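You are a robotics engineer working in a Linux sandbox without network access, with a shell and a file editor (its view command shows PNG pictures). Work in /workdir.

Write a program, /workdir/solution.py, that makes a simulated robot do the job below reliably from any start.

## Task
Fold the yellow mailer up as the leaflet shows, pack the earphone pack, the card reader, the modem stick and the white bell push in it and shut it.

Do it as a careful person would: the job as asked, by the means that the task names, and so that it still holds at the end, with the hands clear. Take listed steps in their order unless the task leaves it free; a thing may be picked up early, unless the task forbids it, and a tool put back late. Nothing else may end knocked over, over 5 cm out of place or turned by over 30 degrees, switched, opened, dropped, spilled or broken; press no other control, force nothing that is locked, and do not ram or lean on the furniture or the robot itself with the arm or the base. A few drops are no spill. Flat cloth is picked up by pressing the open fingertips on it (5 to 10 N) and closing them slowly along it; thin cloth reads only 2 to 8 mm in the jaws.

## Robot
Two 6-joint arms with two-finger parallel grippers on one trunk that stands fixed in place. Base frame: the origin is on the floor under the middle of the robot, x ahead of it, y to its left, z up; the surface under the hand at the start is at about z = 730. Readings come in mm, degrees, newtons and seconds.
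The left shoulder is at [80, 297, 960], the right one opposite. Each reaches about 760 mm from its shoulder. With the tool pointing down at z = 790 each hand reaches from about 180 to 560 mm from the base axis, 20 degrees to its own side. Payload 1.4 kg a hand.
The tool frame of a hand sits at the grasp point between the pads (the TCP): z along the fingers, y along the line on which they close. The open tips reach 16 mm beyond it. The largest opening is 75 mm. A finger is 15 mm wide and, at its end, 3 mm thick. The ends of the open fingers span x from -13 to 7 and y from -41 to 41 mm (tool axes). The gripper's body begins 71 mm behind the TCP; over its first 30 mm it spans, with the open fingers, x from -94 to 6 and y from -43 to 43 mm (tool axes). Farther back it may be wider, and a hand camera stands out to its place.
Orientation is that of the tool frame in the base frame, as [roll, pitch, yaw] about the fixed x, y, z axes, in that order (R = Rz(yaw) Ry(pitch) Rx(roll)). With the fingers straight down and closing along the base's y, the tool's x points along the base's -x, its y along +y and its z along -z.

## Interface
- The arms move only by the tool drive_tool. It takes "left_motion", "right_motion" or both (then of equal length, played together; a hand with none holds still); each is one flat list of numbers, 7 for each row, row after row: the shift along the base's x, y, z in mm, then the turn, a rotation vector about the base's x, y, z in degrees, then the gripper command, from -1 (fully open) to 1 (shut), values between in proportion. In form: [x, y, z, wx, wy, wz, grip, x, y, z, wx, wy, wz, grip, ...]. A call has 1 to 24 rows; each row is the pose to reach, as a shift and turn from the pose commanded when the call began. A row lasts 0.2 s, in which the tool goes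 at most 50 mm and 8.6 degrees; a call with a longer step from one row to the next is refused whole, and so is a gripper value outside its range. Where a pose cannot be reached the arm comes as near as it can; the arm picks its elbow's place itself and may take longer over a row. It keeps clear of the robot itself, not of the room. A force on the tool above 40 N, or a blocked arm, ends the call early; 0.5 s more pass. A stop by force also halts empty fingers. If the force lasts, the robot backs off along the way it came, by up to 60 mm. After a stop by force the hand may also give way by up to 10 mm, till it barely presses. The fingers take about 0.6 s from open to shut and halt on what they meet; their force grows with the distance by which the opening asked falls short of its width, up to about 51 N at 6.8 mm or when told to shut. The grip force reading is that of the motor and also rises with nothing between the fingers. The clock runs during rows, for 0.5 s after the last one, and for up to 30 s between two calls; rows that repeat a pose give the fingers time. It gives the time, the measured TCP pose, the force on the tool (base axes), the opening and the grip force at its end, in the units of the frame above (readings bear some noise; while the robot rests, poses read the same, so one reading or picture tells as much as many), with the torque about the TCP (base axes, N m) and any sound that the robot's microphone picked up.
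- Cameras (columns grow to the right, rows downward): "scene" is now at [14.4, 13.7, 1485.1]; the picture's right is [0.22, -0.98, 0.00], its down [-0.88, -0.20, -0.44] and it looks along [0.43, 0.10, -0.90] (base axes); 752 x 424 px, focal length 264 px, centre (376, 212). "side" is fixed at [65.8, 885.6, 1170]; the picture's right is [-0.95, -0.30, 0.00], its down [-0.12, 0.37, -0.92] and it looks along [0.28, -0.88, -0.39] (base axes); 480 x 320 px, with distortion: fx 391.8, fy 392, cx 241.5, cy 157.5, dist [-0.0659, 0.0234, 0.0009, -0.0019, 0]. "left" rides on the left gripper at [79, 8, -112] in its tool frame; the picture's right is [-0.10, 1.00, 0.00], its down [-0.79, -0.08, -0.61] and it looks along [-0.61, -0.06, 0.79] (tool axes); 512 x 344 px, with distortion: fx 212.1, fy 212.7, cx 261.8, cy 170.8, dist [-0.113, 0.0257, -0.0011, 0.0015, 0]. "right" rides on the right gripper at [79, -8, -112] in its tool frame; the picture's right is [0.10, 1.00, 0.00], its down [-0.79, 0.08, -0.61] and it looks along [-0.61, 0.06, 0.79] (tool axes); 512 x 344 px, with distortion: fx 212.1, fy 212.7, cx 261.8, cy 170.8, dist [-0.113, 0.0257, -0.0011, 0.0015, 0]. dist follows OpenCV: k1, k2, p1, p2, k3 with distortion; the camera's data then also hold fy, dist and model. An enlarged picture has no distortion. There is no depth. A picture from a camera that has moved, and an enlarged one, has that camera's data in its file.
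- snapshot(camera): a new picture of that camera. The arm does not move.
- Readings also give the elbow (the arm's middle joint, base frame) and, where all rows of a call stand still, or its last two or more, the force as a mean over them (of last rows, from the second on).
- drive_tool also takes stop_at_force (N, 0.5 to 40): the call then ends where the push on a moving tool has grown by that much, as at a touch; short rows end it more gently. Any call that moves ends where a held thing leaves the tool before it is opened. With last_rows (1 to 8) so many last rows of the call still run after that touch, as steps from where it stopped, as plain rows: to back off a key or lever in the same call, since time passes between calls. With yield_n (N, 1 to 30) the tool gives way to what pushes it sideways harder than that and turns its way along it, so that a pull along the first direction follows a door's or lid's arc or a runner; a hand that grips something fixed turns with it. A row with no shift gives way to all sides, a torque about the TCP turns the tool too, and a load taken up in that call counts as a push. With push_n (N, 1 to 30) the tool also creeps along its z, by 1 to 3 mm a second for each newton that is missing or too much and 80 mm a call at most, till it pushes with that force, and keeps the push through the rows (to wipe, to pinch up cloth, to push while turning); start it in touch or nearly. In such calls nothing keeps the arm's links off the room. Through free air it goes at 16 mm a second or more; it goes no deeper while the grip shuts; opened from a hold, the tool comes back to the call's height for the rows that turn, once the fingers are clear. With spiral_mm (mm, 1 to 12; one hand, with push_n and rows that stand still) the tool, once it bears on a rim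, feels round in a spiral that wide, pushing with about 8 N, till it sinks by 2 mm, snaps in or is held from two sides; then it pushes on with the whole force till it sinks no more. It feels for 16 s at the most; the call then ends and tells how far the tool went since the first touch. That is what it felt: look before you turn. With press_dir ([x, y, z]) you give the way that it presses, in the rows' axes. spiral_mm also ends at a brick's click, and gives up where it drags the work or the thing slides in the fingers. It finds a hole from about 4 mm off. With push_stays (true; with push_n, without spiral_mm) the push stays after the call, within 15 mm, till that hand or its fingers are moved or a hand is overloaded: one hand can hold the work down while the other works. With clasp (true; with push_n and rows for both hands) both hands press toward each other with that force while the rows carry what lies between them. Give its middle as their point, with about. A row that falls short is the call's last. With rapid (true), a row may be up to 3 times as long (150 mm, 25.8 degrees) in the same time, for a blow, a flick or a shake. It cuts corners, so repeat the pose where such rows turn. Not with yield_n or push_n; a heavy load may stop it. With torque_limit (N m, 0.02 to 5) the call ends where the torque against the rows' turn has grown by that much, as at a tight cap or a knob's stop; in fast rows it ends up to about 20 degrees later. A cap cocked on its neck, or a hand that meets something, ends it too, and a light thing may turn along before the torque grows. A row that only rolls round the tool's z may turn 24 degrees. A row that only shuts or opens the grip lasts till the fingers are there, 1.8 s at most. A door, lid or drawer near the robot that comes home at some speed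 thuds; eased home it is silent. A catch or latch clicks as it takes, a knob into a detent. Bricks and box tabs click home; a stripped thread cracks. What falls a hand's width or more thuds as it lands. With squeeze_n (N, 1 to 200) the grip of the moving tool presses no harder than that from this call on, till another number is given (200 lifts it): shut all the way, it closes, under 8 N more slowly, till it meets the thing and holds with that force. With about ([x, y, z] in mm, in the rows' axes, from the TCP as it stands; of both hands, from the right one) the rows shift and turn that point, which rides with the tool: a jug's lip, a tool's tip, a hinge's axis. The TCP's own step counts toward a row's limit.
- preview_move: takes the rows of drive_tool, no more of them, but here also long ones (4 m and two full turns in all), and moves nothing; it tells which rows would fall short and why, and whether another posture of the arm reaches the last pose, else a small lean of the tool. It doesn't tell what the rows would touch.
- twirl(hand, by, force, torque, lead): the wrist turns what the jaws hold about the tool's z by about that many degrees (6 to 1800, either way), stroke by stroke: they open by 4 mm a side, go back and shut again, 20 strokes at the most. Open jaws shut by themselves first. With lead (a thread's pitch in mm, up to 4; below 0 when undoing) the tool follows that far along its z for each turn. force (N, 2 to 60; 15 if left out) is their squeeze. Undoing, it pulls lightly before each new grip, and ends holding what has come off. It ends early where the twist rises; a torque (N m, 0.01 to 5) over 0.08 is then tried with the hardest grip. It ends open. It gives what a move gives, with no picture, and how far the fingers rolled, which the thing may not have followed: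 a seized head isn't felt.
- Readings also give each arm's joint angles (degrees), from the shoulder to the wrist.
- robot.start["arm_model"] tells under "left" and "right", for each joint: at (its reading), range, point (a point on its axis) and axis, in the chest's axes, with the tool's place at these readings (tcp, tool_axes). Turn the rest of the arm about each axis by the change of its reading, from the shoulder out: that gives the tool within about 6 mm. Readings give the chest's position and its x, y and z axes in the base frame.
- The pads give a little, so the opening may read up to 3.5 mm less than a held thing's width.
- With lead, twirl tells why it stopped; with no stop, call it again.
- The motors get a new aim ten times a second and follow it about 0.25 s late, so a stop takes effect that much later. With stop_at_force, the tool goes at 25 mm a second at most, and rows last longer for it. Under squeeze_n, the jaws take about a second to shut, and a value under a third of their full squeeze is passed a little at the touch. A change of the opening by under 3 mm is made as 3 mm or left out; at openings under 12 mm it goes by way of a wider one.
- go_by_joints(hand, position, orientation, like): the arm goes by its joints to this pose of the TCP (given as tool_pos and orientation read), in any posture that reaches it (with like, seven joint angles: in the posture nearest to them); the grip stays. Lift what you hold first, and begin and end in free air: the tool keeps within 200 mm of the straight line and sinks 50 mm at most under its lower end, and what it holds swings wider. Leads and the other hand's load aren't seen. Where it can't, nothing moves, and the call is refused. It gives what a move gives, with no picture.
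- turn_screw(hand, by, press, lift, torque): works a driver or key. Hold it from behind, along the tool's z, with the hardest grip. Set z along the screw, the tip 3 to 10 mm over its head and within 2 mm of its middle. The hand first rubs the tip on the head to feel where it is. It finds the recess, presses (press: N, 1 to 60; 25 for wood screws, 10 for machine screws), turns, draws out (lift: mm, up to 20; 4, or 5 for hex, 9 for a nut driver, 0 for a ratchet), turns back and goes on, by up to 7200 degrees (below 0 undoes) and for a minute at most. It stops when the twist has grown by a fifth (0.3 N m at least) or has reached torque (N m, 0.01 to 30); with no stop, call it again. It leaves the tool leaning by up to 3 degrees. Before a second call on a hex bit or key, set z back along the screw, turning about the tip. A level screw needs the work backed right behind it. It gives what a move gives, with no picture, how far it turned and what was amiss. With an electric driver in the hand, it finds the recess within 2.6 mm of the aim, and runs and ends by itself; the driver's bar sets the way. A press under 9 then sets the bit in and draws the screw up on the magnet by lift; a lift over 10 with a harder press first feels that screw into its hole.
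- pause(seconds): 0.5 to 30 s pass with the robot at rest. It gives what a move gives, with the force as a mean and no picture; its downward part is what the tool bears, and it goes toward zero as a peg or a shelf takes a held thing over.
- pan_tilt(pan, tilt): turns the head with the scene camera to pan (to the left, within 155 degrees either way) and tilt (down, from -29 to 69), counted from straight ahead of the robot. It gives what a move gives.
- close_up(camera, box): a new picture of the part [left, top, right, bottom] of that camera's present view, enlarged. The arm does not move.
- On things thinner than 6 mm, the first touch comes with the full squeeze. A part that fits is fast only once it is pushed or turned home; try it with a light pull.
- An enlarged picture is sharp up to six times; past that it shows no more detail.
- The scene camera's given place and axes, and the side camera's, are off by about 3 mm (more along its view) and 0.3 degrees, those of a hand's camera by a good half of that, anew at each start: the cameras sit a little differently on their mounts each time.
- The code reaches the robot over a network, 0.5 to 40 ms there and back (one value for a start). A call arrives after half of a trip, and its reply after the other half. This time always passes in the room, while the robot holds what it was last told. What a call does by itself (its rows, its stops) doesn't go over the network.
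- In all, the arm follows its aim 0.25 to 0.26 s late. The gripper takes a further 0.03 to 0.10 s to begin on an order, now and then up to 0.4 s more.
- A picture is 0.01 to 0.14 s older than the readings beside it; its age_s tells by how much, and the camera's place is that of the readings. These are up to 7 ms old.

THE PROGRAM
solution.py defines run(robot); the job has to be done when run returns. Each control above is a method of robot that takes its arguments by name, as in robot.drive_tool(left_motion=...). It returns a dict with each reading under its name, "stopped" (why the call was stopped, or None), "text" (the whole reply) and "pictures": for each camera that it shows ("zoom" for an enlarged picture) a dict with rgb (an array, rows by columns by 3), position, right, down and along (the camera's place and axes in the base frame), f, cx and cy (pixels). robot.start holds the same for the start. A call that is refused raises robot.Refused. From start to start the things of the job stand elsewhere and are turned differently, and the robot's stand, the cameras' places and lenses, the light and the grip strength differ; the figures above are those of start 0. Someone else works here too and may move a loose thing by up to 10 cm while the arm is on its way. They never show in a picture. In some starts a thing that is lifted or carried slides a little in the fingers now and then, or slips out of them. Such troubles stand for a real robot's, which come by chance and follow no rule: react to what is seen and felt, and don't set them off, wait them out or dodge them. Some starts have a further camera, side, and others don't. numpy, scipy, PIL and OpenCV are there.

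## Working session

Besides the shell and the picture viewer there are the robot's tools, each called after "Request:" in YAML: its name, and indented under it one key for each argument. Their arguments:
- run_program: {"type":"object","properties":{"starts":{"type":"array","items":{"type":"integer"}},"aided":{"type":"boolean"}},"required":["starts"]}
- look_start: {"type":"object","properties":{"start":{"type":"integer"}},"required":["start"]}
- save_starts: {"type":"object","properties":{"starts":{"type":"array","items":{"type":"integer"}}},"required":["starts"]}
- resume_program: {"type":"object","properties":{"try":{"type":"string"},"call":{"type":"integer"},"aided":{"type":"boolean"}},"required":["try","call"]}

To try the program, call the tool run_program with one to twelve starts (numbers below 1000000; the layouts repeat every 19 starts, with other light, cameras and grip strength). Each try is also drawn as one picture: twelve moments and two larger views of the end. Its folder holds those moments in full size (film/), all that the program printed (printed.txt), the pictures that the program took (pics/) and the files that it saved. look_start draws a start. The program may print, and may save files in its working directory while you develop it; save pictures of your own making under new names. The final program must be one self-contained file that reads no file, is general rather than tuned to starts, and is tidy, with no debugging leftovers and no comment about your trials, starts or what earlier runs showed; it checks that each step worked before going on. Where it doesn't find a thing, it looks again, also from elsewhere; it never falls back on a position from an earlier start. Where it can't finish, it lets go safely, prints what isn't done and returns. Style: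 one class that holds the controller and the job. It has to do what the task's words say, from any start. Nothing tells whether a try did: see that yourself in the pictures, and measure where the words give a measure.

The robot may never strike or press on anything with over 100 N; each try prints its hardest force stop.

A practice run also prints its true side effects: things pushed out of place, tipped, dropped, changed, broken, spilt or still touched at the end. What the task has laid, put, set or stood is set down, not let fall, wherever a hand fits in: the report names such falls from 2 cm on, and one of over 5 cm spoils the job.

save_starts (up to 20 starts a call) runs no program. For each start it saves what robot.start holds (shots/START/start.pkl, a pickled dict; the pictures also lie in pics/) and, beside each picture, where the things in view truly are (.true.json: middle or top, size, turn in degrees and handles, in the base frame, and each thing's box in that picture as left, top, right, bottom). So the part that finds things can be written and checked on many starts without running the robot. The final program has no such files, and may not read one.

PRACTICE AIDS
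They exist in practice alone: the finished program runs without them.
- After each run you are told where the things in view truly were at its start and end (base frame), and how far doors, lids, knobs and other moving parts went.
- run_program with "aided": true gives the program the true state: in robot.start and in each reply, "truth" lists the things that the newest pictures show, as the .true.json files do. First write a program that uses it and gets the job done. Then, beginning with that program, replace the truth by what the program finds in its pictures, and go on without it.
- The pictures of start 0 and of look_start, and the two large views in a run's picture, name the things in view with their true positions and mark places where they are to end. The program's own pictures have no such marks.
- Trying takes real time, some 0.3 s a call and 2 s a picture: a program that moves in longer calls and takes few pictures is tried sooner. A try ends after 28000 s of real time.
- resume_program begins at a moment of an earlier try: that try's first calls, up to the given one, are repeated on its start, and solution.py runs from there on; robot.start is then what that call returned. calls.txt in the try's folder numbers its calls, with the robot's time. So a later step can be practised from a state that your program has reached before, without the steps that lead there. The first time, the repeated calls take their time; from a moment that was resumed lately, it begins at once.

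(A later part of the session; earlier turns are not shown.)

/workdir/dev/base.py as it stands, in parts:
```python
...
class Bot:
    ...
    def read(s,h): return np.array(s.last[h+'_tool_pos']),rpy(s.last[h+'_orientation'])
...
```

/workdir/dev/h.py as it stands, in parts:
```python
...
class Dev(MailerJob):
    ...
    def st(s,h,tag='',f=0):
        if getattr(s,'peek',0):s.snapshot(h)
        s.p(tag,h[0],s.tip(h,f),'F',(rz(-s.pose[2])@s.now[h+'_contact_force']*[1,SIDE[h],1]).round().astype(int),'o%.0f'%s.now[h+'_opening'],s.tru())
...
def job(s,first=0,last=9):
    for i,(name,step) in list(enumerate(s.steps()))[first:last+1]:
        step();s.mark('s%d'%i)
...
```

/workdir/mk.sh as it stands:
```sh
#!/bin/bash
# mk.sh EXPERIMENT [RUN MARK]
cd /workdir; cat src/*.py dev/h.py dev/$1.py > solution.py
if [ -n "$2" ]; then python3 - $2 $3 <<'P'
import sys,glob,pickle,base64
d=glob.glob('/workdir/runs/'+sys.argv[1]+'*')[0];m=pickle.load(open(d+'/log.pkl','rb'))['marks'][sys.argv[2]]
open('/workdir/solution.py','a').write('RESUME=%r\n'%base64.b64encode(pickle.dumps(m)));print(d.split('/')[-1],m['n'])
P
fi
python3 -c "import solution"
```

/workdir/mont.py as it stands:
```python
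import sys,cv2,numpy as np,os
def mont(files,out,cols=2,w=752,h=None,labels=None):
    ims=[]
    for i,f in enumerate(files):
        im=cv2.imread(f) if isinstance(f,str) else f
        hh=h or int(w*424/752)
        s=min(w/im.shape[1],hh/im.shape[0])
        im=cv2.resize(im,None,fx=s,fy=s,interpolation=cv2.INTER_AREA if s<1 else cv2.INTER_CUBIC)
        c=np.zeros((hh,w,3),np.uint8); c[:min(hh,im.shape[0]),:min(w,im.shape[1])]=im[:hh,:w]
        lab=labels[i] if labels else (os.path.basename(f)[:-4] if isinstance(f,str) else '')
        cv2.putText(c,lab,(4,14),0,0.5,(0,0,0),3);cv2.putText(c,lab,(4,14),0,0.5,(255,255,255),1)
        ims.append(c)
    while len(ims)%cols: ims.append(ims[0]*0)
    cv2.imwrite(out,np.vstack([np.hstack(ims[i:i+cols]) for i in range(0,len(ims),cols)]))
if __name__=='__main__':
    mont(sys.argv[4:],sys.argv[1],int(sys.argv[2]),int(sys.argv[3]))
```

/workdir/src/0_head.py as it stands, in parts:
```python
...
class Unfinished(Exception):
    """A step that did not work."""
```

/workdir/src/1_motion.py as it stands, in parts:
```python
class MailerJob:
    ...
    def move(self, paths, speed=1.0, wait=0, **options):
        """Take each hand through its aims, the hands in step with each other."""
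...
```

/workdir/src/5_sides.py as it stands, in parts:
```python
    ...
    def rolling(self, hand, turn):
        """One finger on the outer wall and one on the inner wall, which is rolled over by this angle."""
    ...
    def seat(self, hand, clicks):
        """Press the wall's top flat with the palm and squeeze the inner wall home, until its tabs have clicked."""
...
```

```bash
cd /workdir && cat src/5_sides.py src/7_shut.py src/8_run.py dev/h.py dev/s1.py
```

```text
    # ------------------------------------------------------------------ the double side walls

    def under_side(self, hand, angle, radius, opening=0, tilt=58):
        """The upper finger behind the whole side flap, which stands at this angle."""
        part = np.clip((angle - 20) / 60, 0, 1)
        point = on_flap(SIDE_FOLD, angle, radius, 3)[0] + (8 + 7 * part) * X
        return self.aim(hand, point, (0, tilt, 28 + 7 * part), opening, -1)

    def rolling(self, hand, turn):
        """One finger on the outer wall and one on the inner wall, which is rolled over by this angle."""
        top = min(turn, 90)
        upper = on_flap(Fold(np.array([15, 98.2 - 6.8 * sin(top), 64.8 + 6.8 * cos(top)]), Z, -Y), turn,
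                        np.interp(turn, [45, 180], [42, 52]))[0]
        _, out, up = np.array([15, 100, min(48, upper[2])]) - upper
        force = (0, -3.5 * max(cos(turn), 0), -3 * sin(turn) - 2 * (turn > 100))
        return self.aim(hand, upper, (0, np.degrees(np.arctan2(-up, out)), 35), np.hypot(out, up), -1, force)

    def on_side(self, hand, opening=0, push=0, height=20, tilt=0):
        """The jaws astride the double wall."""
        return self.aim(hand, (20, 95, height), (0, tilt, 40), opening, force=-push * Z)

    def start_side(self, hand, lifting):
        """While the other hand lifts the mailer, slip a finger under the side flap; then stand it up and roll it half over."""
        holder = OTHER[hand]
        self.move({holder: [lifting(0), lifting(0.5), lifting(1)]}, speed=0.6)
        self.st(holder, 'lifted')
        beside = self.under_side(hand, 8, 155)
        self.move({hand: [self.raised(beside, 100), beside]}, speed=1.5)
        self.move({hand: self.under_side(hand, 11, 117)})
        self.move({hand: [self.under_side(hand, 15, 116), self.under_side(hand, 20, 114)],
                   holder: [lifting(0.5), lifting(0.12)]}, speed=0.6)
        self.move({holder: [lifting(0), lifting(0)._replace(force=-10 * Z)]}, speed=0.2)
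        self.st(holder, 'down')
        self.pose = self.pose - self.miss(holder) * [1, 1, 0]
        holding = lifting(0)._replace(force=-12 * Z)
        self.angles.update({f'{hand} outer': 50, f'{hand} top': 40, f'{hand} inner': 50})
        self.move(self.braced(hand, [self.under_side(hand, *key) for key in
                                     ((40, 112, 10), (60, 110, 35, 60), (80, 111, 60, 64), (92, 112, 70, 64))], holding), speed=0.8)
        self.st(hand, 'up', -1)
        self.move(self.braced(hand, [self.rolling(hand, turn) for turn in (30, 45, 60, 75, 90)], holding), speed=0.5)
        self.st(hand, 'b90', -1)
        return holding

    def first_side(self, hand):
        """Roll one side over its ears and keep it clamped, so that it holds the front and back walls upright."""
        helper = OTHER[hand]
        self.pinch(helper, self.on_front(helper, 0, self.angles['front']))
        self.start_side(hand, lambda part: self.raised(self.on_front(helper, 20 * part, 89 + 10 * part), 10 * part))
        self.unpinch(helper)
        behind, upright = (self.aim(helper, on_flap(wall_fold(1, 104), angle, 150)[0], (-90, 4, 40), 40, 1)
                           for angle in (self.angles['back'] - 6, 93))
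        over = behind._replace(point=self.aims[helper].point + [0, 110 * SIDE[helper], 90])
        self.move({helper: [over, self.backed_off(behind, 110)]}, speed=2)
        self.move({helper: [behind, self.raised(between(behind, upright, 0.5), 8), upright]}, speed=0.8)
        self.st(helper, 'back', 1)
        self.move({hand: [self.rolling(hand, turn) for turn in range(105, 171, 13)]}, speed=0.4)
        self.st(hand, 'b170', 1)
        self.move({hand: self.on_side(hand, push=5)}, wait=6, squeeze_n=14)
        away = between(behind, upright, 0.6)
        self.move({helper: [away, self.backed_off(away, 110), over]}, speed=1.5)
        self.st(hand, 'clamped')
        self.pinch(helper, self.on_front(helper, 0, 83))
        self.move({helper: self.on_front(helper, 0, 92, 8)}, speed=0.4, wait=3)
        self.move({hand: self.on_side(hand)}, wait=6, squeeze_n=200)
        self.st(hand, 'squeezed')
        self.unpinch(helper)
        self.pose = self.pose - self.miss(hand) * [0.5, 1, 0]

    def second_side(self, hand):
        """Roll the other side over while the first one serves as the handle."""
        holder, clicks = OTHER[hand], self.clicks
        x, _, height = self.tip(holder)
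        holding = self.start_side(hand, lambda part: self.aim(holder, (x, 95, height + 22 * part), (0, 4 * part, 40)))
        self.move(self.braced(hand, [self.rolling(hand, turn) for turn in (105, 120, 135, 150, 160, 170)], holding), speed=0.5)
        self.st(hand, 'b170', -1)
        self.move({hand: self.rolling(hand, 180)}, speed=0.5)
        self.move({hand: self.aim(hand, (15, 95, 13), (0, 0, 35), force=-4 * Z)}, wait=5)
        self.st(hand, 'squeezed')
        self.seat(hand, clicks)

    def seat(self, hand, clicks):
        """Press the wall's top flat with the palm and squeeze the inner wall home, until its tabs have clicked."""
        def aim(opening, push, height=11):
            return self.aim(hand, (25, 95.5, height), (0, 0, 42), opening, force=-push * Z)

        for push in (4, 10, 14, 18):
            if self.clicks > clicks:
                break
            self.move({hand: [aim(0, 0, 22), aim(18, 0, 18)]}, wait=3)
            self.move({hand: aim(18, push)}, speed=0.3, wait=3)
            self.move({hand: aim(0, push)}, wait=6)
            self.st(hand, 'seat %d' % push)
        self.move({hand: self.on_side(hand, push=4, height=22)})
        if self.clicks > clicks:
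            self.latched.add(hand)
            self.angles.update({name: 90 for name in ('front', 'back', f'{hand} outer', f'{hand} top', f'{hand} inner')})

    def roll_sides(self):
        clicks = self.clicks
        self.first_side(LEFT)
        clicked = self.clicks - clicks
        self.mark('first')
        self.second_side(RIGHT)
        self.mark('second')
        self.seat(LEFT, self.clicks - clicked)
        self.move({hand: self.aim(hand, (20, 95, 25), (0, 0, 30)) for hand in HANDS})
        self.move({hand: self.aims[hand]._replace(opening=30) for hand in HANDS}, wait=3)
        self.move({hand: self.aim(hand, (0, 95, 110), (0, 0, 30), 30) for hand in HANDS})

    def raise_sides(self):
        self.until(lambda: len(self.latched) == 2, self.roll_sides, 'rolling the side walls', 1)

    # ------------------------------------------------------------------ the lid

    def move_box(self, pose):
        self.pinch(RIGHT, self.on_front(RIGHT, 0, 90, 0, 22))
        self.carry(RIGHT, pose, 22)
        self.unpinch(RIGHT)

    def fold_wing(self, hand):
        holding = self.aim(OTHER[hand], (-61.5, 22, 37), (-90, 0, 35))
        self.pinch(OTHER[hand], holding)
        self.move({OTHER[hand]: holding._replace(force=-12 * Z)}, speed=0.5)
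        self.angles[f'{hand} wing'] = 96
        self.crease(hand, wing_fold(self.angles['lid'], 55),
                    [(-25, 42, -90, 0, 60), (60, 42, -90, 0, 60), (120, 42, -60, 0, 60), (170, 42, -35, 0, 65)], 4)
        self.unpinch(OTHER[hand])

    def fold_flap(self):
        """Bend the tuck flap over in a pinch as far as the wrist goes, and on from there with the upper finger."""
        def pinched(angle, push):
            return self.aim(LEFT, on_flap(fold, angle, 35, -CARD / 2)[0], (-90, -lid - angle, 35), force=-push * Z)

        def pushed(angle, opening, push):
            return self.aim(LEFT, on_flap(fold, angle, 36)[0], (-90, np.interp(angle, [100, 130], [-82, -65]), 35), opening, 1, -push * Z)

        lid, flap = self.angles['lid'], self.angles['flap']
        fold = flap_fold(lid, 22)
        self.pinch(LEFT, pinched(flap, 0))
        self.angles['flap'] = 68
        self.move({LEFT: [pinched(angle, 4 + angle / 20) for angle in np.linspace(flap, 82 - lid, 4)]}, speed=0.6)
        self.st(LEFT, 'bent')
        for key in ((90, 0, 9), (100, 13, 9), (112, 20, 9), (124, 28, 9.5), (128, 28, 11)):
            self.move({LEFT: pushed(*key)}, speed=0.5, wait=2)
        self.st(LEFT, 'over', 1)
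        self.call('pause', seconds=4)
        self.move({LEFT: [pushed(angle, 34, push) for angle, push in ((115, 6), (95, 3), (75, 0), (55, 0))]}, speed=0.6)
        self.move({LEFT: [self.backed_off(self.aims[LEFT], 45), self.aim(LEFT, (-20, 120, 240), (-90, 0, 40), FULL)]})

    def astride(self, lid, flap, down, force=(0, 0, 0), play=0):
        """The jaws over the flap's crease: one fingertip on the flap, the other this far down the lid."""
        far, near = on_flap(lid_fold(45), lid, 119 - down)[0], on_flap(flap_fold(lid, 45), flap, 42)[0]
        ahead, _, up = far - near
        middle = (near + far) / 2 + 5.6 * np.cross(unit(far - near), Y)
        return self.aim(LEFT, middle, (-90, np.degrees(np.arctan2(-up, ahead)), 60), np.hypot(ahead, up) + play, force=force)

    def on_lid(self, lid, tilt, lean, opening, push):
        aim = self.standing_on(self.aim(LEFT, on_flap(lid_fold(45), lid, 87)[0], (-90, tilt, lean)))
        return aim._replace(opening=opening, shift=opening / 2, force=-push * Z)

    def tuck(self):
        """Squeeze the flap under, bring the lid down until the flap is behind the front wall, and press the lid home."""
        lid, flap = self.angles['lid'], self.angles['flap']
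        aim = self.astride(lid, flap, 25, play=20)
        self.move({LEFT: self.raised(self.backed_off(aim, 70), 40)}, speed=2)
        self.move({LEFT: [self.backed_off(aim, 30), aim]})
        self.angles.update(lid=90, flap=90)
        for key in ((lid, flap + 5, 25, (0, 0, -3)), (lid + 3, 95, 28, (-0.5, 0, -5)), (lid + 6, 115, 32, (-1.4, 0, -5)),
                    (25, 115, 32, (0, 0, -5)), (42, 115, 32, (1, 0, -4.5)), (56, 116, 32, (1, 0, -4)), (67, 116, 32, (1, 0, -4))):
            if key[0] >= lid:
                self.move({LEFT: self.astride(*key)}, speed=0.5, wait=2)
        self.st(LEFT, 'tucked')
        for key in ((74, -18, 52, 54, 3.5), (82, 0, 45, 58, 5), (90, 10, 40, 58, 8), (90, 10, 40, 58, 14)):
            self.move({LEFT: self.on_lid(*key)}, speed=0.4, wait=2)
        self.st(LEFT, 'shut', 1)
        self.let_go(LEFT)

    def shut(self):
        self.until(lambda: np.all(np.abs(self.pose - SHUTTING_POSE) < (14, 30, 6)), lambda: self.move_box(SHUTTING_POSE),
                   'placing the box')
        for hand in HANDS:
            self.until(lambda: self.angles[f'{hand} wing'] > 87, lambda: self.fold_wing(hand), f'folding the {hand} wing')
        self.mark('wings')
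        self.until(lambda: self.angles['flap'] > 58, self.fold_flap, 'folding the tuck flap')
        self.mark('flap')
        self.until(lambda: self.angles['lid'] > 87, self.tuck, 'tucking in the lid')

    # ------------------------------------------------------------------ the job

    def prepare(self):
        self.adrift.update(HANDS)
        self.park(*HANDS)
        self.survey()
        self.calibrate()
        self.park(*HANDS)

    def steps(self):
        return [('finding the mailer', self.prepare), ('the front and back walls', self.raise_walls),
                ('the ears', self.turn_in_ears), ('the side walls', self.raise_sides), ('shutting the lid', self.shut)]


# ======================= dev harness =======================
import pickle,builtins,time,traceback,base64
np.set_printoptions(precision=1,suppress=True,linewidth=200)
RESUME=None
class Dev(MailerJob):
    KEEP=('pose','angles','scene_error','arm','aims','ordered','joints','slack')
    MORE=('off','A','adrift','clicks','room','latched')
    def __init__(s,robot):
        s.out=open('out.txt','w');s.n=0;s.log=[];s.marks={};s.T=robot.start.get('truth');s.t0=time.time()
        super().__init__(robot)
        if RESUME:
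            d=pickle.loads(base64.b64decode(RESUME));s.n=d.pop('n');d['aims']={h:Aim(*a) for h,a in d['aims'].items()};s.__dict__.update(d)
            s.scene=s.with_colours({**d['scene'],'rgb':np.zeros((424,752,3),np.uint8)})
    def p(s,*a): builtins.print(s.n,*a,file=s.out,flush=True)
    def note(s,*a): s.log.append(dict(n=s.n,kind='note',a=a))
    def state(s):
        d={k:pickle.loads(pickle.dumps(getattr(s,k))) for k in s.KEEP+getattr(s,'MORE',()) if k!='aims' and hasattr(s,k)}
        d['aims']={h:tuple(a) for h,a in s.aims.items()};d['n']=s.n
        d['scene']=s.scene and {k:v for k,v in s.scene.items() if np.ndim(v)<2};return d
    def mark(s,name): s.marks[name]=s.state();s.p('==',name,'t=%.0f'%s.now['clock'],s.tru())
    def call(s,control,**a):
        r=super().call(control,**a);s.n+=1
        if r.get('truth'):s.T=r['truth'];s.truth()
        s.log.append(dict(n=s.n,kind=control,camera=a.get('camera'),now={k:v for k,v in s.now.items() if k not in('pictures','text','truth','arm_model')},truth=r.get('truth'),pose=s.pose.copy(),angles=dict(s.angles),scene_error=s.scene_error.copy(),arm=dict(s.arm)))
        bad=[r[k] for k in r if 'out of reach' in k]
        if r.get('stopped') or bad:
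            s.p('STOP',str(r['stopped'])[:85],str(bad)[:130])
        if r.get('heard'):s.p('HEARD',r['heard'])
        return r
    def truth(s):
        A=s.__dict__.setdefault('A',{});M=None;s.fresh=set()
        for t in s.T or []:
            if t['name']=='yellow mailer':M=t
            elif 'now' in t:k=t['name'][14:].replace('wall top','top').replace(' wall','').replace('lid wing','wing').replace('tuck ','');A[k]=t['now'];s.fresh.add(k)
        return M,A
    def tru(s):
        M,A=s.truth()
        o=f"M{[int(c) for c in M['centre']]},{M['yaw']+90:.0f},t{M.get('tilt',0):.0f} " if M else ''
        return o+' '.join(''.join(w[0] for w in k.split()[:-1])+k.split()[-1][:2]+'=%.0f'%v for k,v in sorted(A.items()) if abs(v)>.7 and k in s.fresh and not any(w in k for w in getattr(s,'mute',())))
    def st(s,h,tag='',f=0):
        if getattr(s,'peek',0):s.snapshot(h)
        s.p(tag,h[0],s.tip(h,f),'F',(rz(-s.pose[2])@s.now[h+'_contact_force']*[1,SIDE[h],1]).round().astype(int),'o%.0f'%s.now[h+'_opening'],s.tru())
    def cheat(s):
        s.over((60,0,50),330);M,A=s.truth()
        if not hasattr(s,'off'):s.off=s.pose-[*M['centre'][:2],M['yaw']+90]
        if M:s.pose=np.array([*M['centre'][:2],M['yaw']+90])+s.off
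        s.angles.update(A);s.fresh=set(A);s.p('look',s.pose,s.tru())
    def look(s): s.cheat()
    def W(s,pt): return rz(s.pose[2])@np.array(pt,float)+[*s.pose[:2],TABLE]
    def over(s,pt=(30,0,50),w=260): return s.enlarged(s.W(pt)+np.array([[0,w,0],[0,-w,0]]))
    def sidecam(s,pt=(0,0,60),w=200):
        if not hasattr(s,'sc'):s.sc=s.snapshot('side')
        c=project(s.sc,s.W(pt));a=w*s.sc['f']/((s.W(pt)-s.sc['position'])@s.sc['along']);h=np.array([a,a*2/3]);c=np.clip(c,h,[480,320]-h)
        s.call('close_up',camera='side',box=np.r_[c-h,c+h].round().astype(int).tolist())
    def save(s): pickle.dump(dict(log=s.log,marks=s.marks),open('log.pkl','wb'))
def run(robot):
    s=Dev(robot);globals()['print']=s.p
    try: experiment(s)
    except Unfinished as e: s.p('UNFINISHED',e)
    except Exception: s.p(traceback.format_exc()[-900:])
    s.p('end t=%.0f real=%.0f'%(s.now['clock'],time.time()-s.t0));s.save()
def tipcam(s,h,f,w=22):
    if not hasattr(s,'hc'):s.hc={}
    if h not in s.hc:s.hc[h]=(s.snapshot(h),s.read_tool(h))
    pic,(p,R)=s.hc[h];c=project(pic,p+R@[0,SIDE[h]*f*s.now[h+'_opening']/2,14])
    s.call('close_up',camera=h,box=np.r_[c-[w*1.5,w],c+[w*1.5,w]].round().astype(int).tolist())

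def job(s,first=0,last=9):
    for i,(name,step) in list(enumerate(s.steps()))[first:last+1]:
        step();s.mark('s%d'%i)
def preview(s,h,aims):
    keep=(s.joints[h].copy(),s.slack[h].copy());p,R=s.ordered[h];rows=[]
    for a in aims:
        at,to=s.order(h,a);rows+=[float(v) for v in(*(at-p),*rotvec(to@R.T),1-2*a.opening/FULL)]
    s.joints[h],s.slack[h]=keep
    return s.robot.preview_move(**{h+'_motion':rows})['text']
def experiment(s):
    job(s,0,0);s.cheat();job(s,1)
```

```bash
cd /workdir && cat dev/x9.py && cat lib.py zv.py pv.py && ls runs | tail -30 && nproc && free -g
```

```text
SIDEF=Fold(np.array([0,98.2,1.5]),Y,Z)
def under(s,L,ang,r,o,a=58):
    k=np.clip((ang-20)/60,0,1)
    return s.aim(L,on_flap(SIDEF,ang,r,3)[0]+(8+12*k)*X,(0,a,28+12*k),o,-1)
def rolling(s,L,beta):
    r=np.interp(beta,[45,120],[51,46]);up=np.array([20,95-r*sin(beta)+1.5*cos(beta),66+r*cos(beta)+1.5*sin(beta)]);lo=np.array([20,100,min(48,up[2])]);d=lo-up
    return s.aim(L,up,(0,np.degrees(np.arctan2(-d[2],d[1])),40),np.linalg.norm(d),-1,(0,-3.5*max(cos(beta),0),-3*sin(beta)))
def grip(s,R,base,wall,o=0,push=0):
    hinge=on_flap(Fold(np.array([61.5,45,1.5]),-X,Z),base,123,-1.5)[0]
    return s.aim(R,on_flap(Fold(hinge,-X,Z),wall,36,-1.5)[0]+base/2*Z,(-90,wall-90,20+base/7),o,force=(0,0,-push))
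def take_front(s,R,w):
    g=grip(s,R,0,w,30);s.move({R:[s.above(g,130),s.backed_off(g,50)]},speed=2);s.move({R:g});s.move({R:grip(s,R,0,w)},wait=4)
def leave_front(s,R):
    s.move({R:grip(s,R,0,88)});s.move({R:grip(s,R,0,88,30)},wait=2);s.move({R:s.backed_off(s.aims[R],100)})
def side(s,L,first):
    R=OTHER[L];take_front(s,R,s.angles['front']);y0=s.tip(R)[1]
    s.move({R:[grip(s,R,0,86),grip(s,R,10,92),grip(s,R,20,100)]},speed=.7);s.st(R,'lifted');s.mute=('ear',)
    s.move({L:[s.raised(under(s,L,8,155,0),80),under(s,L,8,155,0)]},speed=1.5)
    s.move({L:under(s,L,11,117,0)});s.st(L,'under')
    s.move({L:[under(s,L,15,116,0),under(s,L,20,114,0)],R:[grip(s,R,10,92),grip(s,R,2,89)]},speed=.7)
    s.move({R:[grip(s,R,0,89),grip(s,R,0,90,0,10)]},speed=.2);s.st(R,'down')
    s.pose=s.pose+rz(s.pose[2])@[0,SIDE[R]*(s.tip(R)[1]-y0),0];s.p(s.pose,y0);s.move({R:grip(s,R,0,90,0,10)})
    s.move({L:[under(s,L,*k) for k in [(40,112,10),(60,110,35,60),(80,111,60,64),(92,112,70,64)]]},speed=.8)
    for bb in((30,45),(60,75,90)):
        P=[rolling(s,L,b) for b in bb];h=grip(s,R,0,90,0,12);s.move({L:P,R:[h._replace(force=h.force-.8*a.force*[1,1,0]) for a in P]},speed=.5);s.st(L,'b%d'%bb[-1],-1)
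    s.mark('b90')
    if s.tip(L,-1)[1]>65:raise Unfinished('roll')
    finish(s,L,first)
def finish(s,L,first):
    R=OTHER[L]
    if first:
        leave_front(s,R)
        p=s.arc(R,s.wall_fold(1,104),[(56,150,(-90,4,40)),(93,150,(-90,4,40))],40,1,0.5)
        via=s.backed_off(p[0],110)._replace(point=s.aims[R].point+[0,SIDE[R]*110,90])
        s.move({R:[via,s.backed_off(p[0],110)]},speed=2);s.move({R:p},speed=.8);s.st(R,'back',1)
    s.move({L:[rolling(s,L,b) for b in range(105,171,13)]},speed=.4);s.st(L,'b170',1)
    seat=lambda o,f,z=20:s.aim(L,(20,95,z),(0,0,40),o,0,(0,0,-f))
    if first:
        s.move({L:seat(0,5)},wait=6,squeeze_n=14);s.st(L,'clamp')
        s.move({R:[p[-2],s.backed_off(p[-2],110),via]},speed=1.5);s.st(L,'left back');s.mark('clamped')
        take_front(s,R,82);s.move({R:grip(s,R,0,92,0,8)},speed=.4,wait=3);s.st(L,'front')
    s.move({L:seat(0,0)},wait=6,squeeze_n=200);s.st(L,'squeezed0');s.mark('sq0');s.move({L:seat(14,0)},wait=2);s.move({L:seat(14,15,12)},speed=.3,wait=5);s.st(L,'press')
    s.move({L:seat(0,15,12)},wait=6);s.st(L,'squeezed')
    s.move({L:seat(0,0,25)},wait=2);s.move({L:seat(40,0,25)},wait=3);s.st(L,'open')
    s.move({L:s.above(s.aims[L],120)});leave_front(s,R)
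    s.park(*HANDS);s.cheat();s.mark('side%d'%(2-first))
def experiment(s):
    s.peek=1;side(s,LEFT,True)
import glob,os,sys,json,pickle
exec(''.join(open(f).read() for f in sorted(glob.glob('/workdir/src/*.py'))))
np.set_printoptions(precision=1,suppress=True,linewidth=200)
from mont import mont
def load(f):
    f=f[:-4] if f.endswith('.png') else f
    p=json.load(open(f+'.json'));p['rgb']=cv2.imread(f+'.png')[:,:,::-1].copy();return MailerJob.with_colours(p)
def rundir(k): return sorted(glob.glob('/workdir/runs/*'))[-1] if k=='-' else glob.glob('/workdir/runs/'+k+'*')[0]
def runlog(k):
    d=rundir(k);L=pickle.load(open(d+'/log.pkl','rb'))['log']
    fs=[f for f in sorted(glob.glob(d+'/pics/*.png')) if not os.path.basename(f).startswith('000')]
    for e in L:
        f=[f for f in fs if int(os.path.basename(f).split('_')[0])==e['n']]
        if f and e['kind'] in('snapshot','close_up'):e['file']=f[0]
    return L
class Fake:
    def __init__(s,k=6): s.start=pickle.load(open(f'/workdir/shots/{k}/start.pkl','rb'))
import glob,sys
from mont import mont
d=sorted(glob.glob('/workdir/runs/*'))[-1];n=int(sys.argv[1]);fs=sorted(glob.glob(d+'/pics/*zoom.png'))[-n:];mont(fs,'/workdir/v/a.png',min(n,4),400,256)
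import sys,glob,os
from mont import mont
d=sorted(glob.glob('/workdir/runs/*'))[-1] if sys.argv[1]=='-' else glob.glob('/workdir/runs/'+sys.argv[1]+'*')[0]
fs=[f for f in sorted(glob.glob(d+'/pics/*.png')) if not os.path.basename(f).startswith('000')]
if len(sys.argv)>4: fs=eval('fs['+sys.argv[4]+']') if ':' in sys.argv[4] else [fs[int(i)] for i in sys.argv[4].split(',')]
w=int(sys.argv[3]);mont(fs,'/workdir/v/a.png',int(sys.argv[2]),w,int(w*.64));print(d,len(fs))
033_start6
034_start6
035_start6
036_start6
037_start6
038_start6
039_start6
040_start6
041_start6
042_start6
043_start6
044_start6
045_start6
046_start6
047_start6
048_start6
049_start6
050_start6
051_start6
052_start6
053_start6
054_start6
055_start6
056_start6
057_start6
058_start17
058_start7
059_start17
059_start4
059_start7
2
               total        used        free      shared  buff/cache   available
Mem:               3           0           3           0           0           3
Swap:              0           0           0
```

```bash
cd /workdir && awk '$1>=215' runs/059_start4/out.txt | cut -c1-200; echo; awk '$1>=200' runs/059_start17/out.txt | cut -c1-200; echo; cat runs/044_start6/out.txt | cut -c1-200; cat runs/045_start6/out.txt | cut -c1-200
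```

```text
219 look [378.1   3.5   1.3] M[380, 4, 732],1,t0 lbea=89 lfea=93 lwi=-1 rfea=96
219 == s2 t=332 M[380, 4, 732],1,t0 lbea=89 lfea=93 lwi=-1 rfea=96
223 lifted r [-46.9  42.9  87.4] F [-6  3  0] o2 M[382, 5, 758],1,t24 ba=62 fr=74 lbea=89 lfea=93 rbea=93 rfea=96
227 down r [-64.1  50.2  34.9] F [-1  3 15] o2 M[380, -3, 732],0,t0 fr=89 lbea=89 lfea=93 lin=6 lou=11 lto=7 rbea=93 rfea=96
228 up l [ 15.9  99.8 112.8] F [-2  2  4] o70 M[380, -3, 732],0,t0 fr=89 lbea=89 lfea=93 lin=6 lou=85 lto=7 lwi=-1 rbea=93 rfea=96
229 b90 l [17.8 46.5 67.5] F [-2  4  6] o56 M[380, -4, 731],0,t0 ba=62 fr=88 lbea=95 lfea=96 lin=69 lou=91 lto=29 lwi=-1 rfea=96
234 back r [ 64.2 108.8 147.9] F [ 9  1 -1] o40 M[362, 0, 733],-13,t1 ba=63 fr=85 lbea=94 lfea=95 lin=74 lou=91 lto=26 lwi=-1 li=20
235 b170 l [60.2 62.5 65.9] F [-4  1 18] o20 M[384, -26, 731],-20,t0 ba=63 lbea=95 lfea=111 lin=92 lou=92 lto=13 lwi=-1 li=29
237 clamped l [39.9 86.7 41.2] F [1 2 9] o0 M[382, -29, 731],-19,t0 ba=72 fr=81 lbea=97 lfea=104 lin=51 lou=92 lto=25 lwi=-1 li=15
242 squeezed l [ 27.  102.6  29. ] F [-2  5  1] o0 M[389, -18, 731],-2,t0 fr=90 lbea=94 lfea=108 lin=50 lou=91 lto=27 lwi=-1 rbea=92 rfea=95
245 == first t=380 M[395, -51, 731],3,t0 ba=72 fr=81 lbea=90 lfea=94 lin=50 lou=60 lto=21 lwi=-1 li=15 rfea=95
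246 lifted l [21.2 95.5 49.7] F [ 1 -3 -3] o0 M[395, -53, 731],4,t0 ba=72 fr=81 lbea=90 lfea=93 lin=50 lou=53 lto=21 lwi=-1 li=15 rfea=95
250 down l [ -2.  111.3   4. ] F [2 0 4] o0 M[395, -56, 731],5,t0 lbea=90 lfea=93 lin=52 lou=50 lto=21 rbea=92 rfea=95
251 up r [ 16.6  98.7 112.6] F [-2  2  0] o70 M[390, -41, 731],-1,t0 fr=79 lbea=90 lfea=93 lin=50 lou=50 lto=21 rbea=92 rfea=122
252 b90 r [ 7.4 53.1 54.2] F [-2  2  1] o58 M[383, -38, 731],-5,t0 ba=72 fr=75 lbea=90 lfea=93 lin=51 lou=51 lto=21 rbea=92 rfea=133
253 b170 r [ 8.4 85.6  7. ] F [ 0 -1  3] o19 M[382, -37, 731],-5,t0 ba=72 fr=73 lbea=90 lfea=93 lin=51 lou=52 lto=21 rbea=92 rfea=151
255 squeezed r [ 9.6 95.3  6.9] F [ 0 -2  4] o0 M[381, -37, 731],-6,t0 ba=72 fr=73 lbea=90 lfea=93 lin=50 lou=53 lto=21 rbea=92 rfea=154
258 seat 4 r [20.  96.2  7.9] F [-1  1  7] o0 M[379, -37, 731],-7,t0 ba=72 fr=72 lbea=90 lfea=93 lin=50 lou=53 lto=21 rbea=92 rfea=149
261 seat 10 r [19.4 94.6  7. ] F [-1  0 12] o0 M[368, -46, 731],-9,t0 ba=72 fr=80 lbea=89 lfea=93 lin=50 lou=52 lto=21 rbea=92 rfea=141
264 seat 14 r [16.7 94.2  6. ] F [-5  2 18] o0 M[368, -47, 731],-9,t0 ba=72 fr=78 lbea=89 lfea=93 lin=50 lou=52 lto=21 rbea=92 rfea=96
267 seat 18 r [14.6 94.8  5.1] F [-6  1 24] o0 M[369, -49, 731],-9,t0 ba=72 fr=78 lbea=89 lfea=93 lin=50 lou=52 lto=21 rbea=92 rfea=96
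268 == second t=426 M[368, -50, 731],-9,t0 ba=72 fr=78 lbea=89 lfea=93 lin=50 lou=52 lto=21 rbea=92 rfea=96
271 seat 4 l [ 15.  100.1   4.4] F [-3  1  8] o0 M[374, -61, 731],-9,t0 ba=72 fr=78 lbea=89 lfea=93 lin=50 lou=53 lto=21 rbea=92 rfea=96
274 seat 10 l [13.3 94.5  3.8] F [-2  0 11] o0 M[375, -62, 731],-9,t0 ba=72 fr=78 lbea=89 lfea=93 lin=50 lou=53 lto=21 rbea=92 rfea=96
277 seat 14 l [10.7 95.4  3.5] F [-5  1 18] o0 M[375, -62, 731],-10,t0 ba=72 fr=78 lbea=89 lfea=93 lin=50 lou=53 lto=21 rbea=92 rfea=96
280 seat 18 l [ 9.  94.7  2.7] F [-7  1 23] o0 M[376, -63, 731],-10,t0 ba=72 fr=78 lbea=89 lfea=93 lin=50 lou=53 lto=21 rbea=92 rfea=96
286 look [374.1 -64.5  -9.7] M[376, -64, 731],-10,t0 lin=50 lto=21 li=14 rbea=92 rfea=96
286 UNFINISHED rolling the side walls did not work
286 end t=456 real=864

202 look [375.6  -1.1  -0.1] M[380, 0, 732],0,t0 lfea=94 lwi=1 rfea=95
202 == s2 t=310 M[380, 0, 732],0,t0 lfea=94 lwi=1 rfea=95
206 lifted r [-47.7  45.9  86.8] F [-5  2 -1] o2 M[382, -1, 757],0,t24 ba=62 fr=74 lbea=89 lfea=94 rbea=94 rfea=95
210 down r [-63.9  50.   35.9] F [-1  2 12] o2 M[380, -7, 732],-1,t0 fr=89 lbea=89 lfea=94 lin=6 lou=12 lto=7 rbea=94 rfea=95
211 up l [ 14.1 101.4 110.6] F [-1  2  4] o70 M[380, -7, 732],-2,t0 fr=89 lbea=89 lfea=94 lin=6 lou=85 lto=7 lwi=1 rbea=94 rfea=95
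212 b90 l [17.5 48.4 67.6] F [-4  5  6] o58 M[380, -7, 731],-2,t0 ba=62 fr=89 lbea=95 lfea=100 lin=69 lou=91 lto=29 lwi=1 rfea=95
217 back r [ 66.3 112.4 148.4] F [ 2  2 -2] o40 M[364, -8, 732],-14,t0 fr=88 lbea=94 lfea=99 lin=76 lou=91 lto=26 lwi=1 li=20
218 b170 l [58.7 68.6 62.6] F [-7  3 20] o22 M[403, -32, 731],-17,t0 fr=88 lbea=92 lfea=110 lin=98 lou=91 lto=9 lwi=1 li=42
220 clamped l [59.7 59.5 66.2] F [-1  0 13] o20 M[403, -32, 731],-17,t0 ba=63 fr=81 lbea=92 lfea=94 lin=94 lou=90 lto=13 lwi=1 li=19
225 squeezed l [48.8 86.8 50.1] F [-1  2  4] o0 M[410, -26, 732],-6,t0 fr=87 lbea=93 lfea=95 lin=53 lou=90 lto=22 lwi=1 rbea=93 rfea=95
228 == first t=357 M[408, -61, 731],-2,t0 ba=65 fr=77 lbea=89 lfea=93 lin=52 lou=58 lto=21 lwi=1 rbea=93 rfea=94
229 lifted l [26.8 96.7 62.2] F [ 5 -5 -3] o0 M[407, -64, 731],-1,t0 ba=65 fr=77 lbea=89 lfea=93 lin=52 lou=52 lto=21 lwi=1 rbea=93 rfea=94
233 down l [ -7.1 118.8   4. ] F [-2  1  1] o0 M[407, -64, 731],-1,t0 lbea=89 lfea=93 lin=53 lou=52 lto=21 rbea=93 rfea=94
234 up r [ 17.1 100.1 112.9] F [ 0  0 -1] o70 M[400, -45, 732],-10,t0 fr=77 lfea=93 lin=53 lou=51 lto=21 rbea=93 rfea=114
235 b90 r [ 6.8 53.8 55.3] F [-4  3  2] o58 M[386, -29, 731],-19,t0 ba=67 fr=76 lfea=93 lin=53 lou=51 lto=21 rbea=93 rfea=109
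236 b170 r [ 6.5 87.5  7.3] F [-1  0  5] o19 M[385, -27, 731],-20,t0 ba=67 fr=76 lfea=93 lin=53 lou=51 lto=21 rbea=93 rfea=112
238 squeezed r [ 11.  100.5   7.9] F [-1  0  7] o2 M[390, -29, 733],-22,t1 ba=68 fr=77 lfea=93 lou=50 lto=21 rbea=93 rfea=118 rou=1
241 seat 4 r [25.6 97.5 11.6] F [0 1 6] o0 M[390, -27, 733],-21,t1 ba=68 fr=78 lfea=93 lin=52 lou=50 lto=21 rbea=93 rfea=116 rou=1
244 seat 10 r [23.9 99.9  8.6] F [ 3 -1 10] o0 M[385, -26, 732],-20,t0 ba=68 fr=83 lfea=93 lin=52 lou=50 lto=21 rbea=93 rfea=115
247 seat 14 r [20.7 98.   7.5] F [ 2 -1 16] o0 M[384, -27, 731],-21,t0 ba=70 fr=84 lfea=93 lin=53 lou=50 lto=21 rbea=93 rfea=117
250 seat 18 r [20.  96.3  7.1] F [ 1  1 21] o0 M[383, -27, 732],-21,t0 ba=70 fr=84 lfea=93 lin=53 lou=50 lto=21 rbea=93 rfea=119
251 == second t=403 M[375, -32, 736],-23,t3 ba=70 fr=84 lfea=93 lin=53 lou=50 lto=21 rbea=93 rfea=117
254 seat 4 l [ 16.5 100.9   4.5] F [-2  3  7] o0 M[379, -40, 736],-28,t4 ba=70 fr=83 lfea=93 lin=53 lou=52 lto=21 rbea=93 rfea=122
257 seat 10 l [12.3 96.1  2.9] F [-6  1 16] o0 M[379, -41, 736],-29,t4 ba=70 fr=84 lfea=93 lin=53 lou=52 lto=21 rbea=93 rfea=122
260 seat 14 l [11.7 95.6  1.8] F [-7  1 22] o0 M[379, -41, 736],-29,t4 ba=70 fr=83 lfea=93 lin=53 lou=52 lto=21 rbea=93 rfea=122
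263 seat 18 l [11.2 95.9  0.5] F [-8  2 26] o0 M[379, -41, 736],-29,t4 ba=70 fr=83 lfea=93 lin=53 lou=52 lto=21 rbea=93 rfea=122
269 look [390.6 -32.1 -32.1] M[395, -31, 731],-32,t0 lin=53 lto=21 li=18 rbea=93 rfea=95
269 UNFINISHED rolling the side walls did not work
269 end t=432 real=876

134 lifted r [-48.   47.3  88.4] F [-6  2  0] o2 M[351, 1, 758],0,t22 ba=59 fr=78 lbea=91 lfea=93 rbea=90 rfea=92 rou=2
137 under l [  6.8 214.   20.8] F [1 3 2] o0 M[350, -1, 758],0,t22 fr=78 rou=2
140 down r [-61.1  46.7  38.8] F [-5  4 16] o2 M[352, -1, 732],0,t0 fr=89 lin=6 lou=13 lto=7
140 [351.   -2.3   0.4] 41.871334372434724
144 b45 l [ 20.2  61.8 101.4] F [ 0  3 -3] o70 M[352, -1, 732],0,t0 fr=89 lin=13 lou=90 lto=39 lwi=1
146 b90 l [26.5 44.7 75.7] F [-1  3  5] o58 M[352, -2, 731],0,t0 ba=60 fr=89 lin=66 lou=90 lto=24 lwi=1
146 == b90 t=255 M[352, -2, 731],0,t0 ba=60 fr=89 lin=66 lou=90 lto=24 lwi=1
152 back r [ 57.3 105.8 150.9] F [7 0 1] o40 M[349, -1, 731],-1,t0 ba=91 fr=82 lin=62 lou=90 lto=32 lwi=1
154 b170 l [22.4 94.3 25.7] F [-1 -3  3] o15 M[348, -6, 731],-2,t0 ba=90 fr=82 lin=123 lou=90 lto=49 lwi=1 li=1
156 clamp l [22.1 89.7 24.2] F [ 0 -1  9] o9 M[349, -7, 733],-2,t1 ba=90 fr=82 lin=121 lou=90 lto=59 lwi=1 li=1
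158 left back l [22.4 89.8 24.1] F [-2 -1 10] o9 M[349, -6, 733],-2,t1 ba=90 fr=82 lin=120 lou=90 lto=60 lwi=1 li=1
158 == clamped t=270 M[349, -6, 733],-2,t1 ba=90 fr=82 lin=120 lou=90 lto=60 lwi=1 li=1
163 front l [25.6 94.7 23.8] F [ 0 -1  8] o9 M[357, -1, 732],0,t0 ba=90 fr=89 lin=119 lou=90 lto=61 lwi=1
165 squeezed0 l [25.9 93.3 24.6] F [-1  2 -2] o9 M[357, -1, 732],0,t0 ba=90 fr=89 lin=119 lou=90 lto=61 lwi=1
165 == sq0 t=279 M[357, -1, 732],0,t0 ba=90 fr=89 lin=119 lou=90 lto=61 lwi=1
168 press l [15.3 95.  11. ] F [-1  1 21] o14 M[355, 0, 731],1,t0 ba=83 fr=90 lin=108 lou=90 lto=69
170 squeezed l [15.1 95.7 11. ] F [-1  2 20] o8 M[355, 0, 731],1,t0 ba=83 fr=90 lin=111 lou=90 lto=69
173 open l [20.5 95.3 20.9] F [ 1 -1 -5] o40 M[353, 6, 733],1,t1 ba=82 fr=91 lin=104 lou=89 lto=55 rou=1
179 look [351.9  -2.4   0.4] back=78 front=82 left back ear=88 left front ear=90 left inner=69 left outer=52 left top=39 left wing=1 right back ear=89 right front ear=92
179 == side1 t=294 M[350, 0, 731],1,t0 lin=69 lou=52 lto=39 lwi=1
179 end t=294 real=223
167 light l [25.8 94.  24.9] F [ 0  0 -5] o8 M[357, -1, 732],0,t0 ba=90 fr=89 lin=119 lou=90 lto=61
169 press8 l [24.2 94.4 23.4] F [ 0  0 14] o8 M[357, -1, 731],0,t0 fr=89 lin=119 lou=90 lto=60
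171 press15 l [23.9 96.5 20.7] F [-5  3 26] o8 M[357, -1, 731],0,t0 fr=90 lin=119 lou=90 lto=60
173 press20 l [21.8 98.6 17.7] F [-5  3 29] o8 M[357, -1, 731],0,t0 fr=90 lin=119 lou=90 lto=61
175 press25 l [ 20.4 100.4  16.2] F [-8  4 34] o8 M[357, -1, 731],0,t0 fr=90 lin=119 lou=90 lto=61
176 STOP stopped in row 4 (left hand): the force on the tool passed its limit at 40 N (the readings are from after the stop); the commanded pose is now the measured one []
177 press29 l [28.9 96.2 24.6] F [0 0 2] o8 M[360, 0, 732],1,t0 fr=90 lin=119 lou=90 lto=61
179 STOP stopped in row 5 (left hand): the force on the tool passed its limit at 48 N (the readings are from after the stop); the commanded pose is now the measured one []
180 sq6 l [29.3 96.5 24.5] F [1 0 3] o8 M[361, 0, 732],1,t0 ba=90 fr=90 lin=119 lou=90 lto=61
181 STOP stopped in row 5 (left hand): the force on the tool passed its limit at 47 N (the readings are from after the stop); the commanded pose is now the measured one []
182 sq200 l [30.5 96.4 24.3] F [ 2 -3  4] o8 M[362, 0, 732],1,t0 ba=90 fr=89 lin=119 lou=90 lto=61
185 open l [23.3 91.5 17.3] F [-1  1  2] o30 M[361, 0, 732],1,t0 ba=85 fr=89 lin=112 lou=89 lto=52
185 end t=296 real=54
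```

```bash
cd /workdir && python3 - <<'E'
p='src/5_sides.py';s=open(p).read()
s=s.replace("""[self.rolling(hand, turn) for turn in (30, 45, 60, 75, 90)], holding), speed=0.5)
        self.st(hand, 'b90', -1)""","""[self.rolling(hand, turn) for turn in (30, 42, 54)], holding), speed=0.5)
        self.st(hand, 'b54', -1)""")
s=s.replace("""        self.move({hand: [self.rolling(hand, turn) for turn in range(105, 171, 13)]}, speed=0.4)
        self.st(hand, 'b170', 1)
""","""        self.move({hand: [self.rolling(hand, turn) for turn in range(66, 106, 13)]}, speed=0.4)
        self.st(hand, 'b105', -1)
        self.move({hand: [self.rolling(hand, turn) for turn in range(118, 171, 13)]}, speed=0.4)
        self.st(hand, 'b170', 1)
""")
s=s.replace("""        self.st(hand, 'clamped')
""","""        self.st(hand, 'clamped')
        self.check_clamp(hand)
""")
s=s.replace("for turn in (105, 120, 135, 150, 160, 170)]","for turn in (66, 78, 90, 105, 120, 135, 150, 160, 170)]")
s=s.replace("""        self.st(hand, 'squeezed')
        self.seat(hand, clicks)""","""        self.st(hand, 'squeezed')
        self.check_clamp(hand)
        self.seat(hand, clicks)""")
s=s.replace("""    def start_side(self""","""    def check_clamp(self, hand):
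        if not 6 < self.now[hand + '_opening'] < 14:
            raise Unfinished(f'the {hand} side wall is not between the jaws')

    def start_side(self""")
open(p,'w').write(s)
E
cat > dev/s2.py <<'E'
def experiment(s):
    s.mute=('ear','wing');s.peek=1;job(s,3,4)
E
./mk.sh s2 059_start4 s2
```

```text
059_start4 219
```

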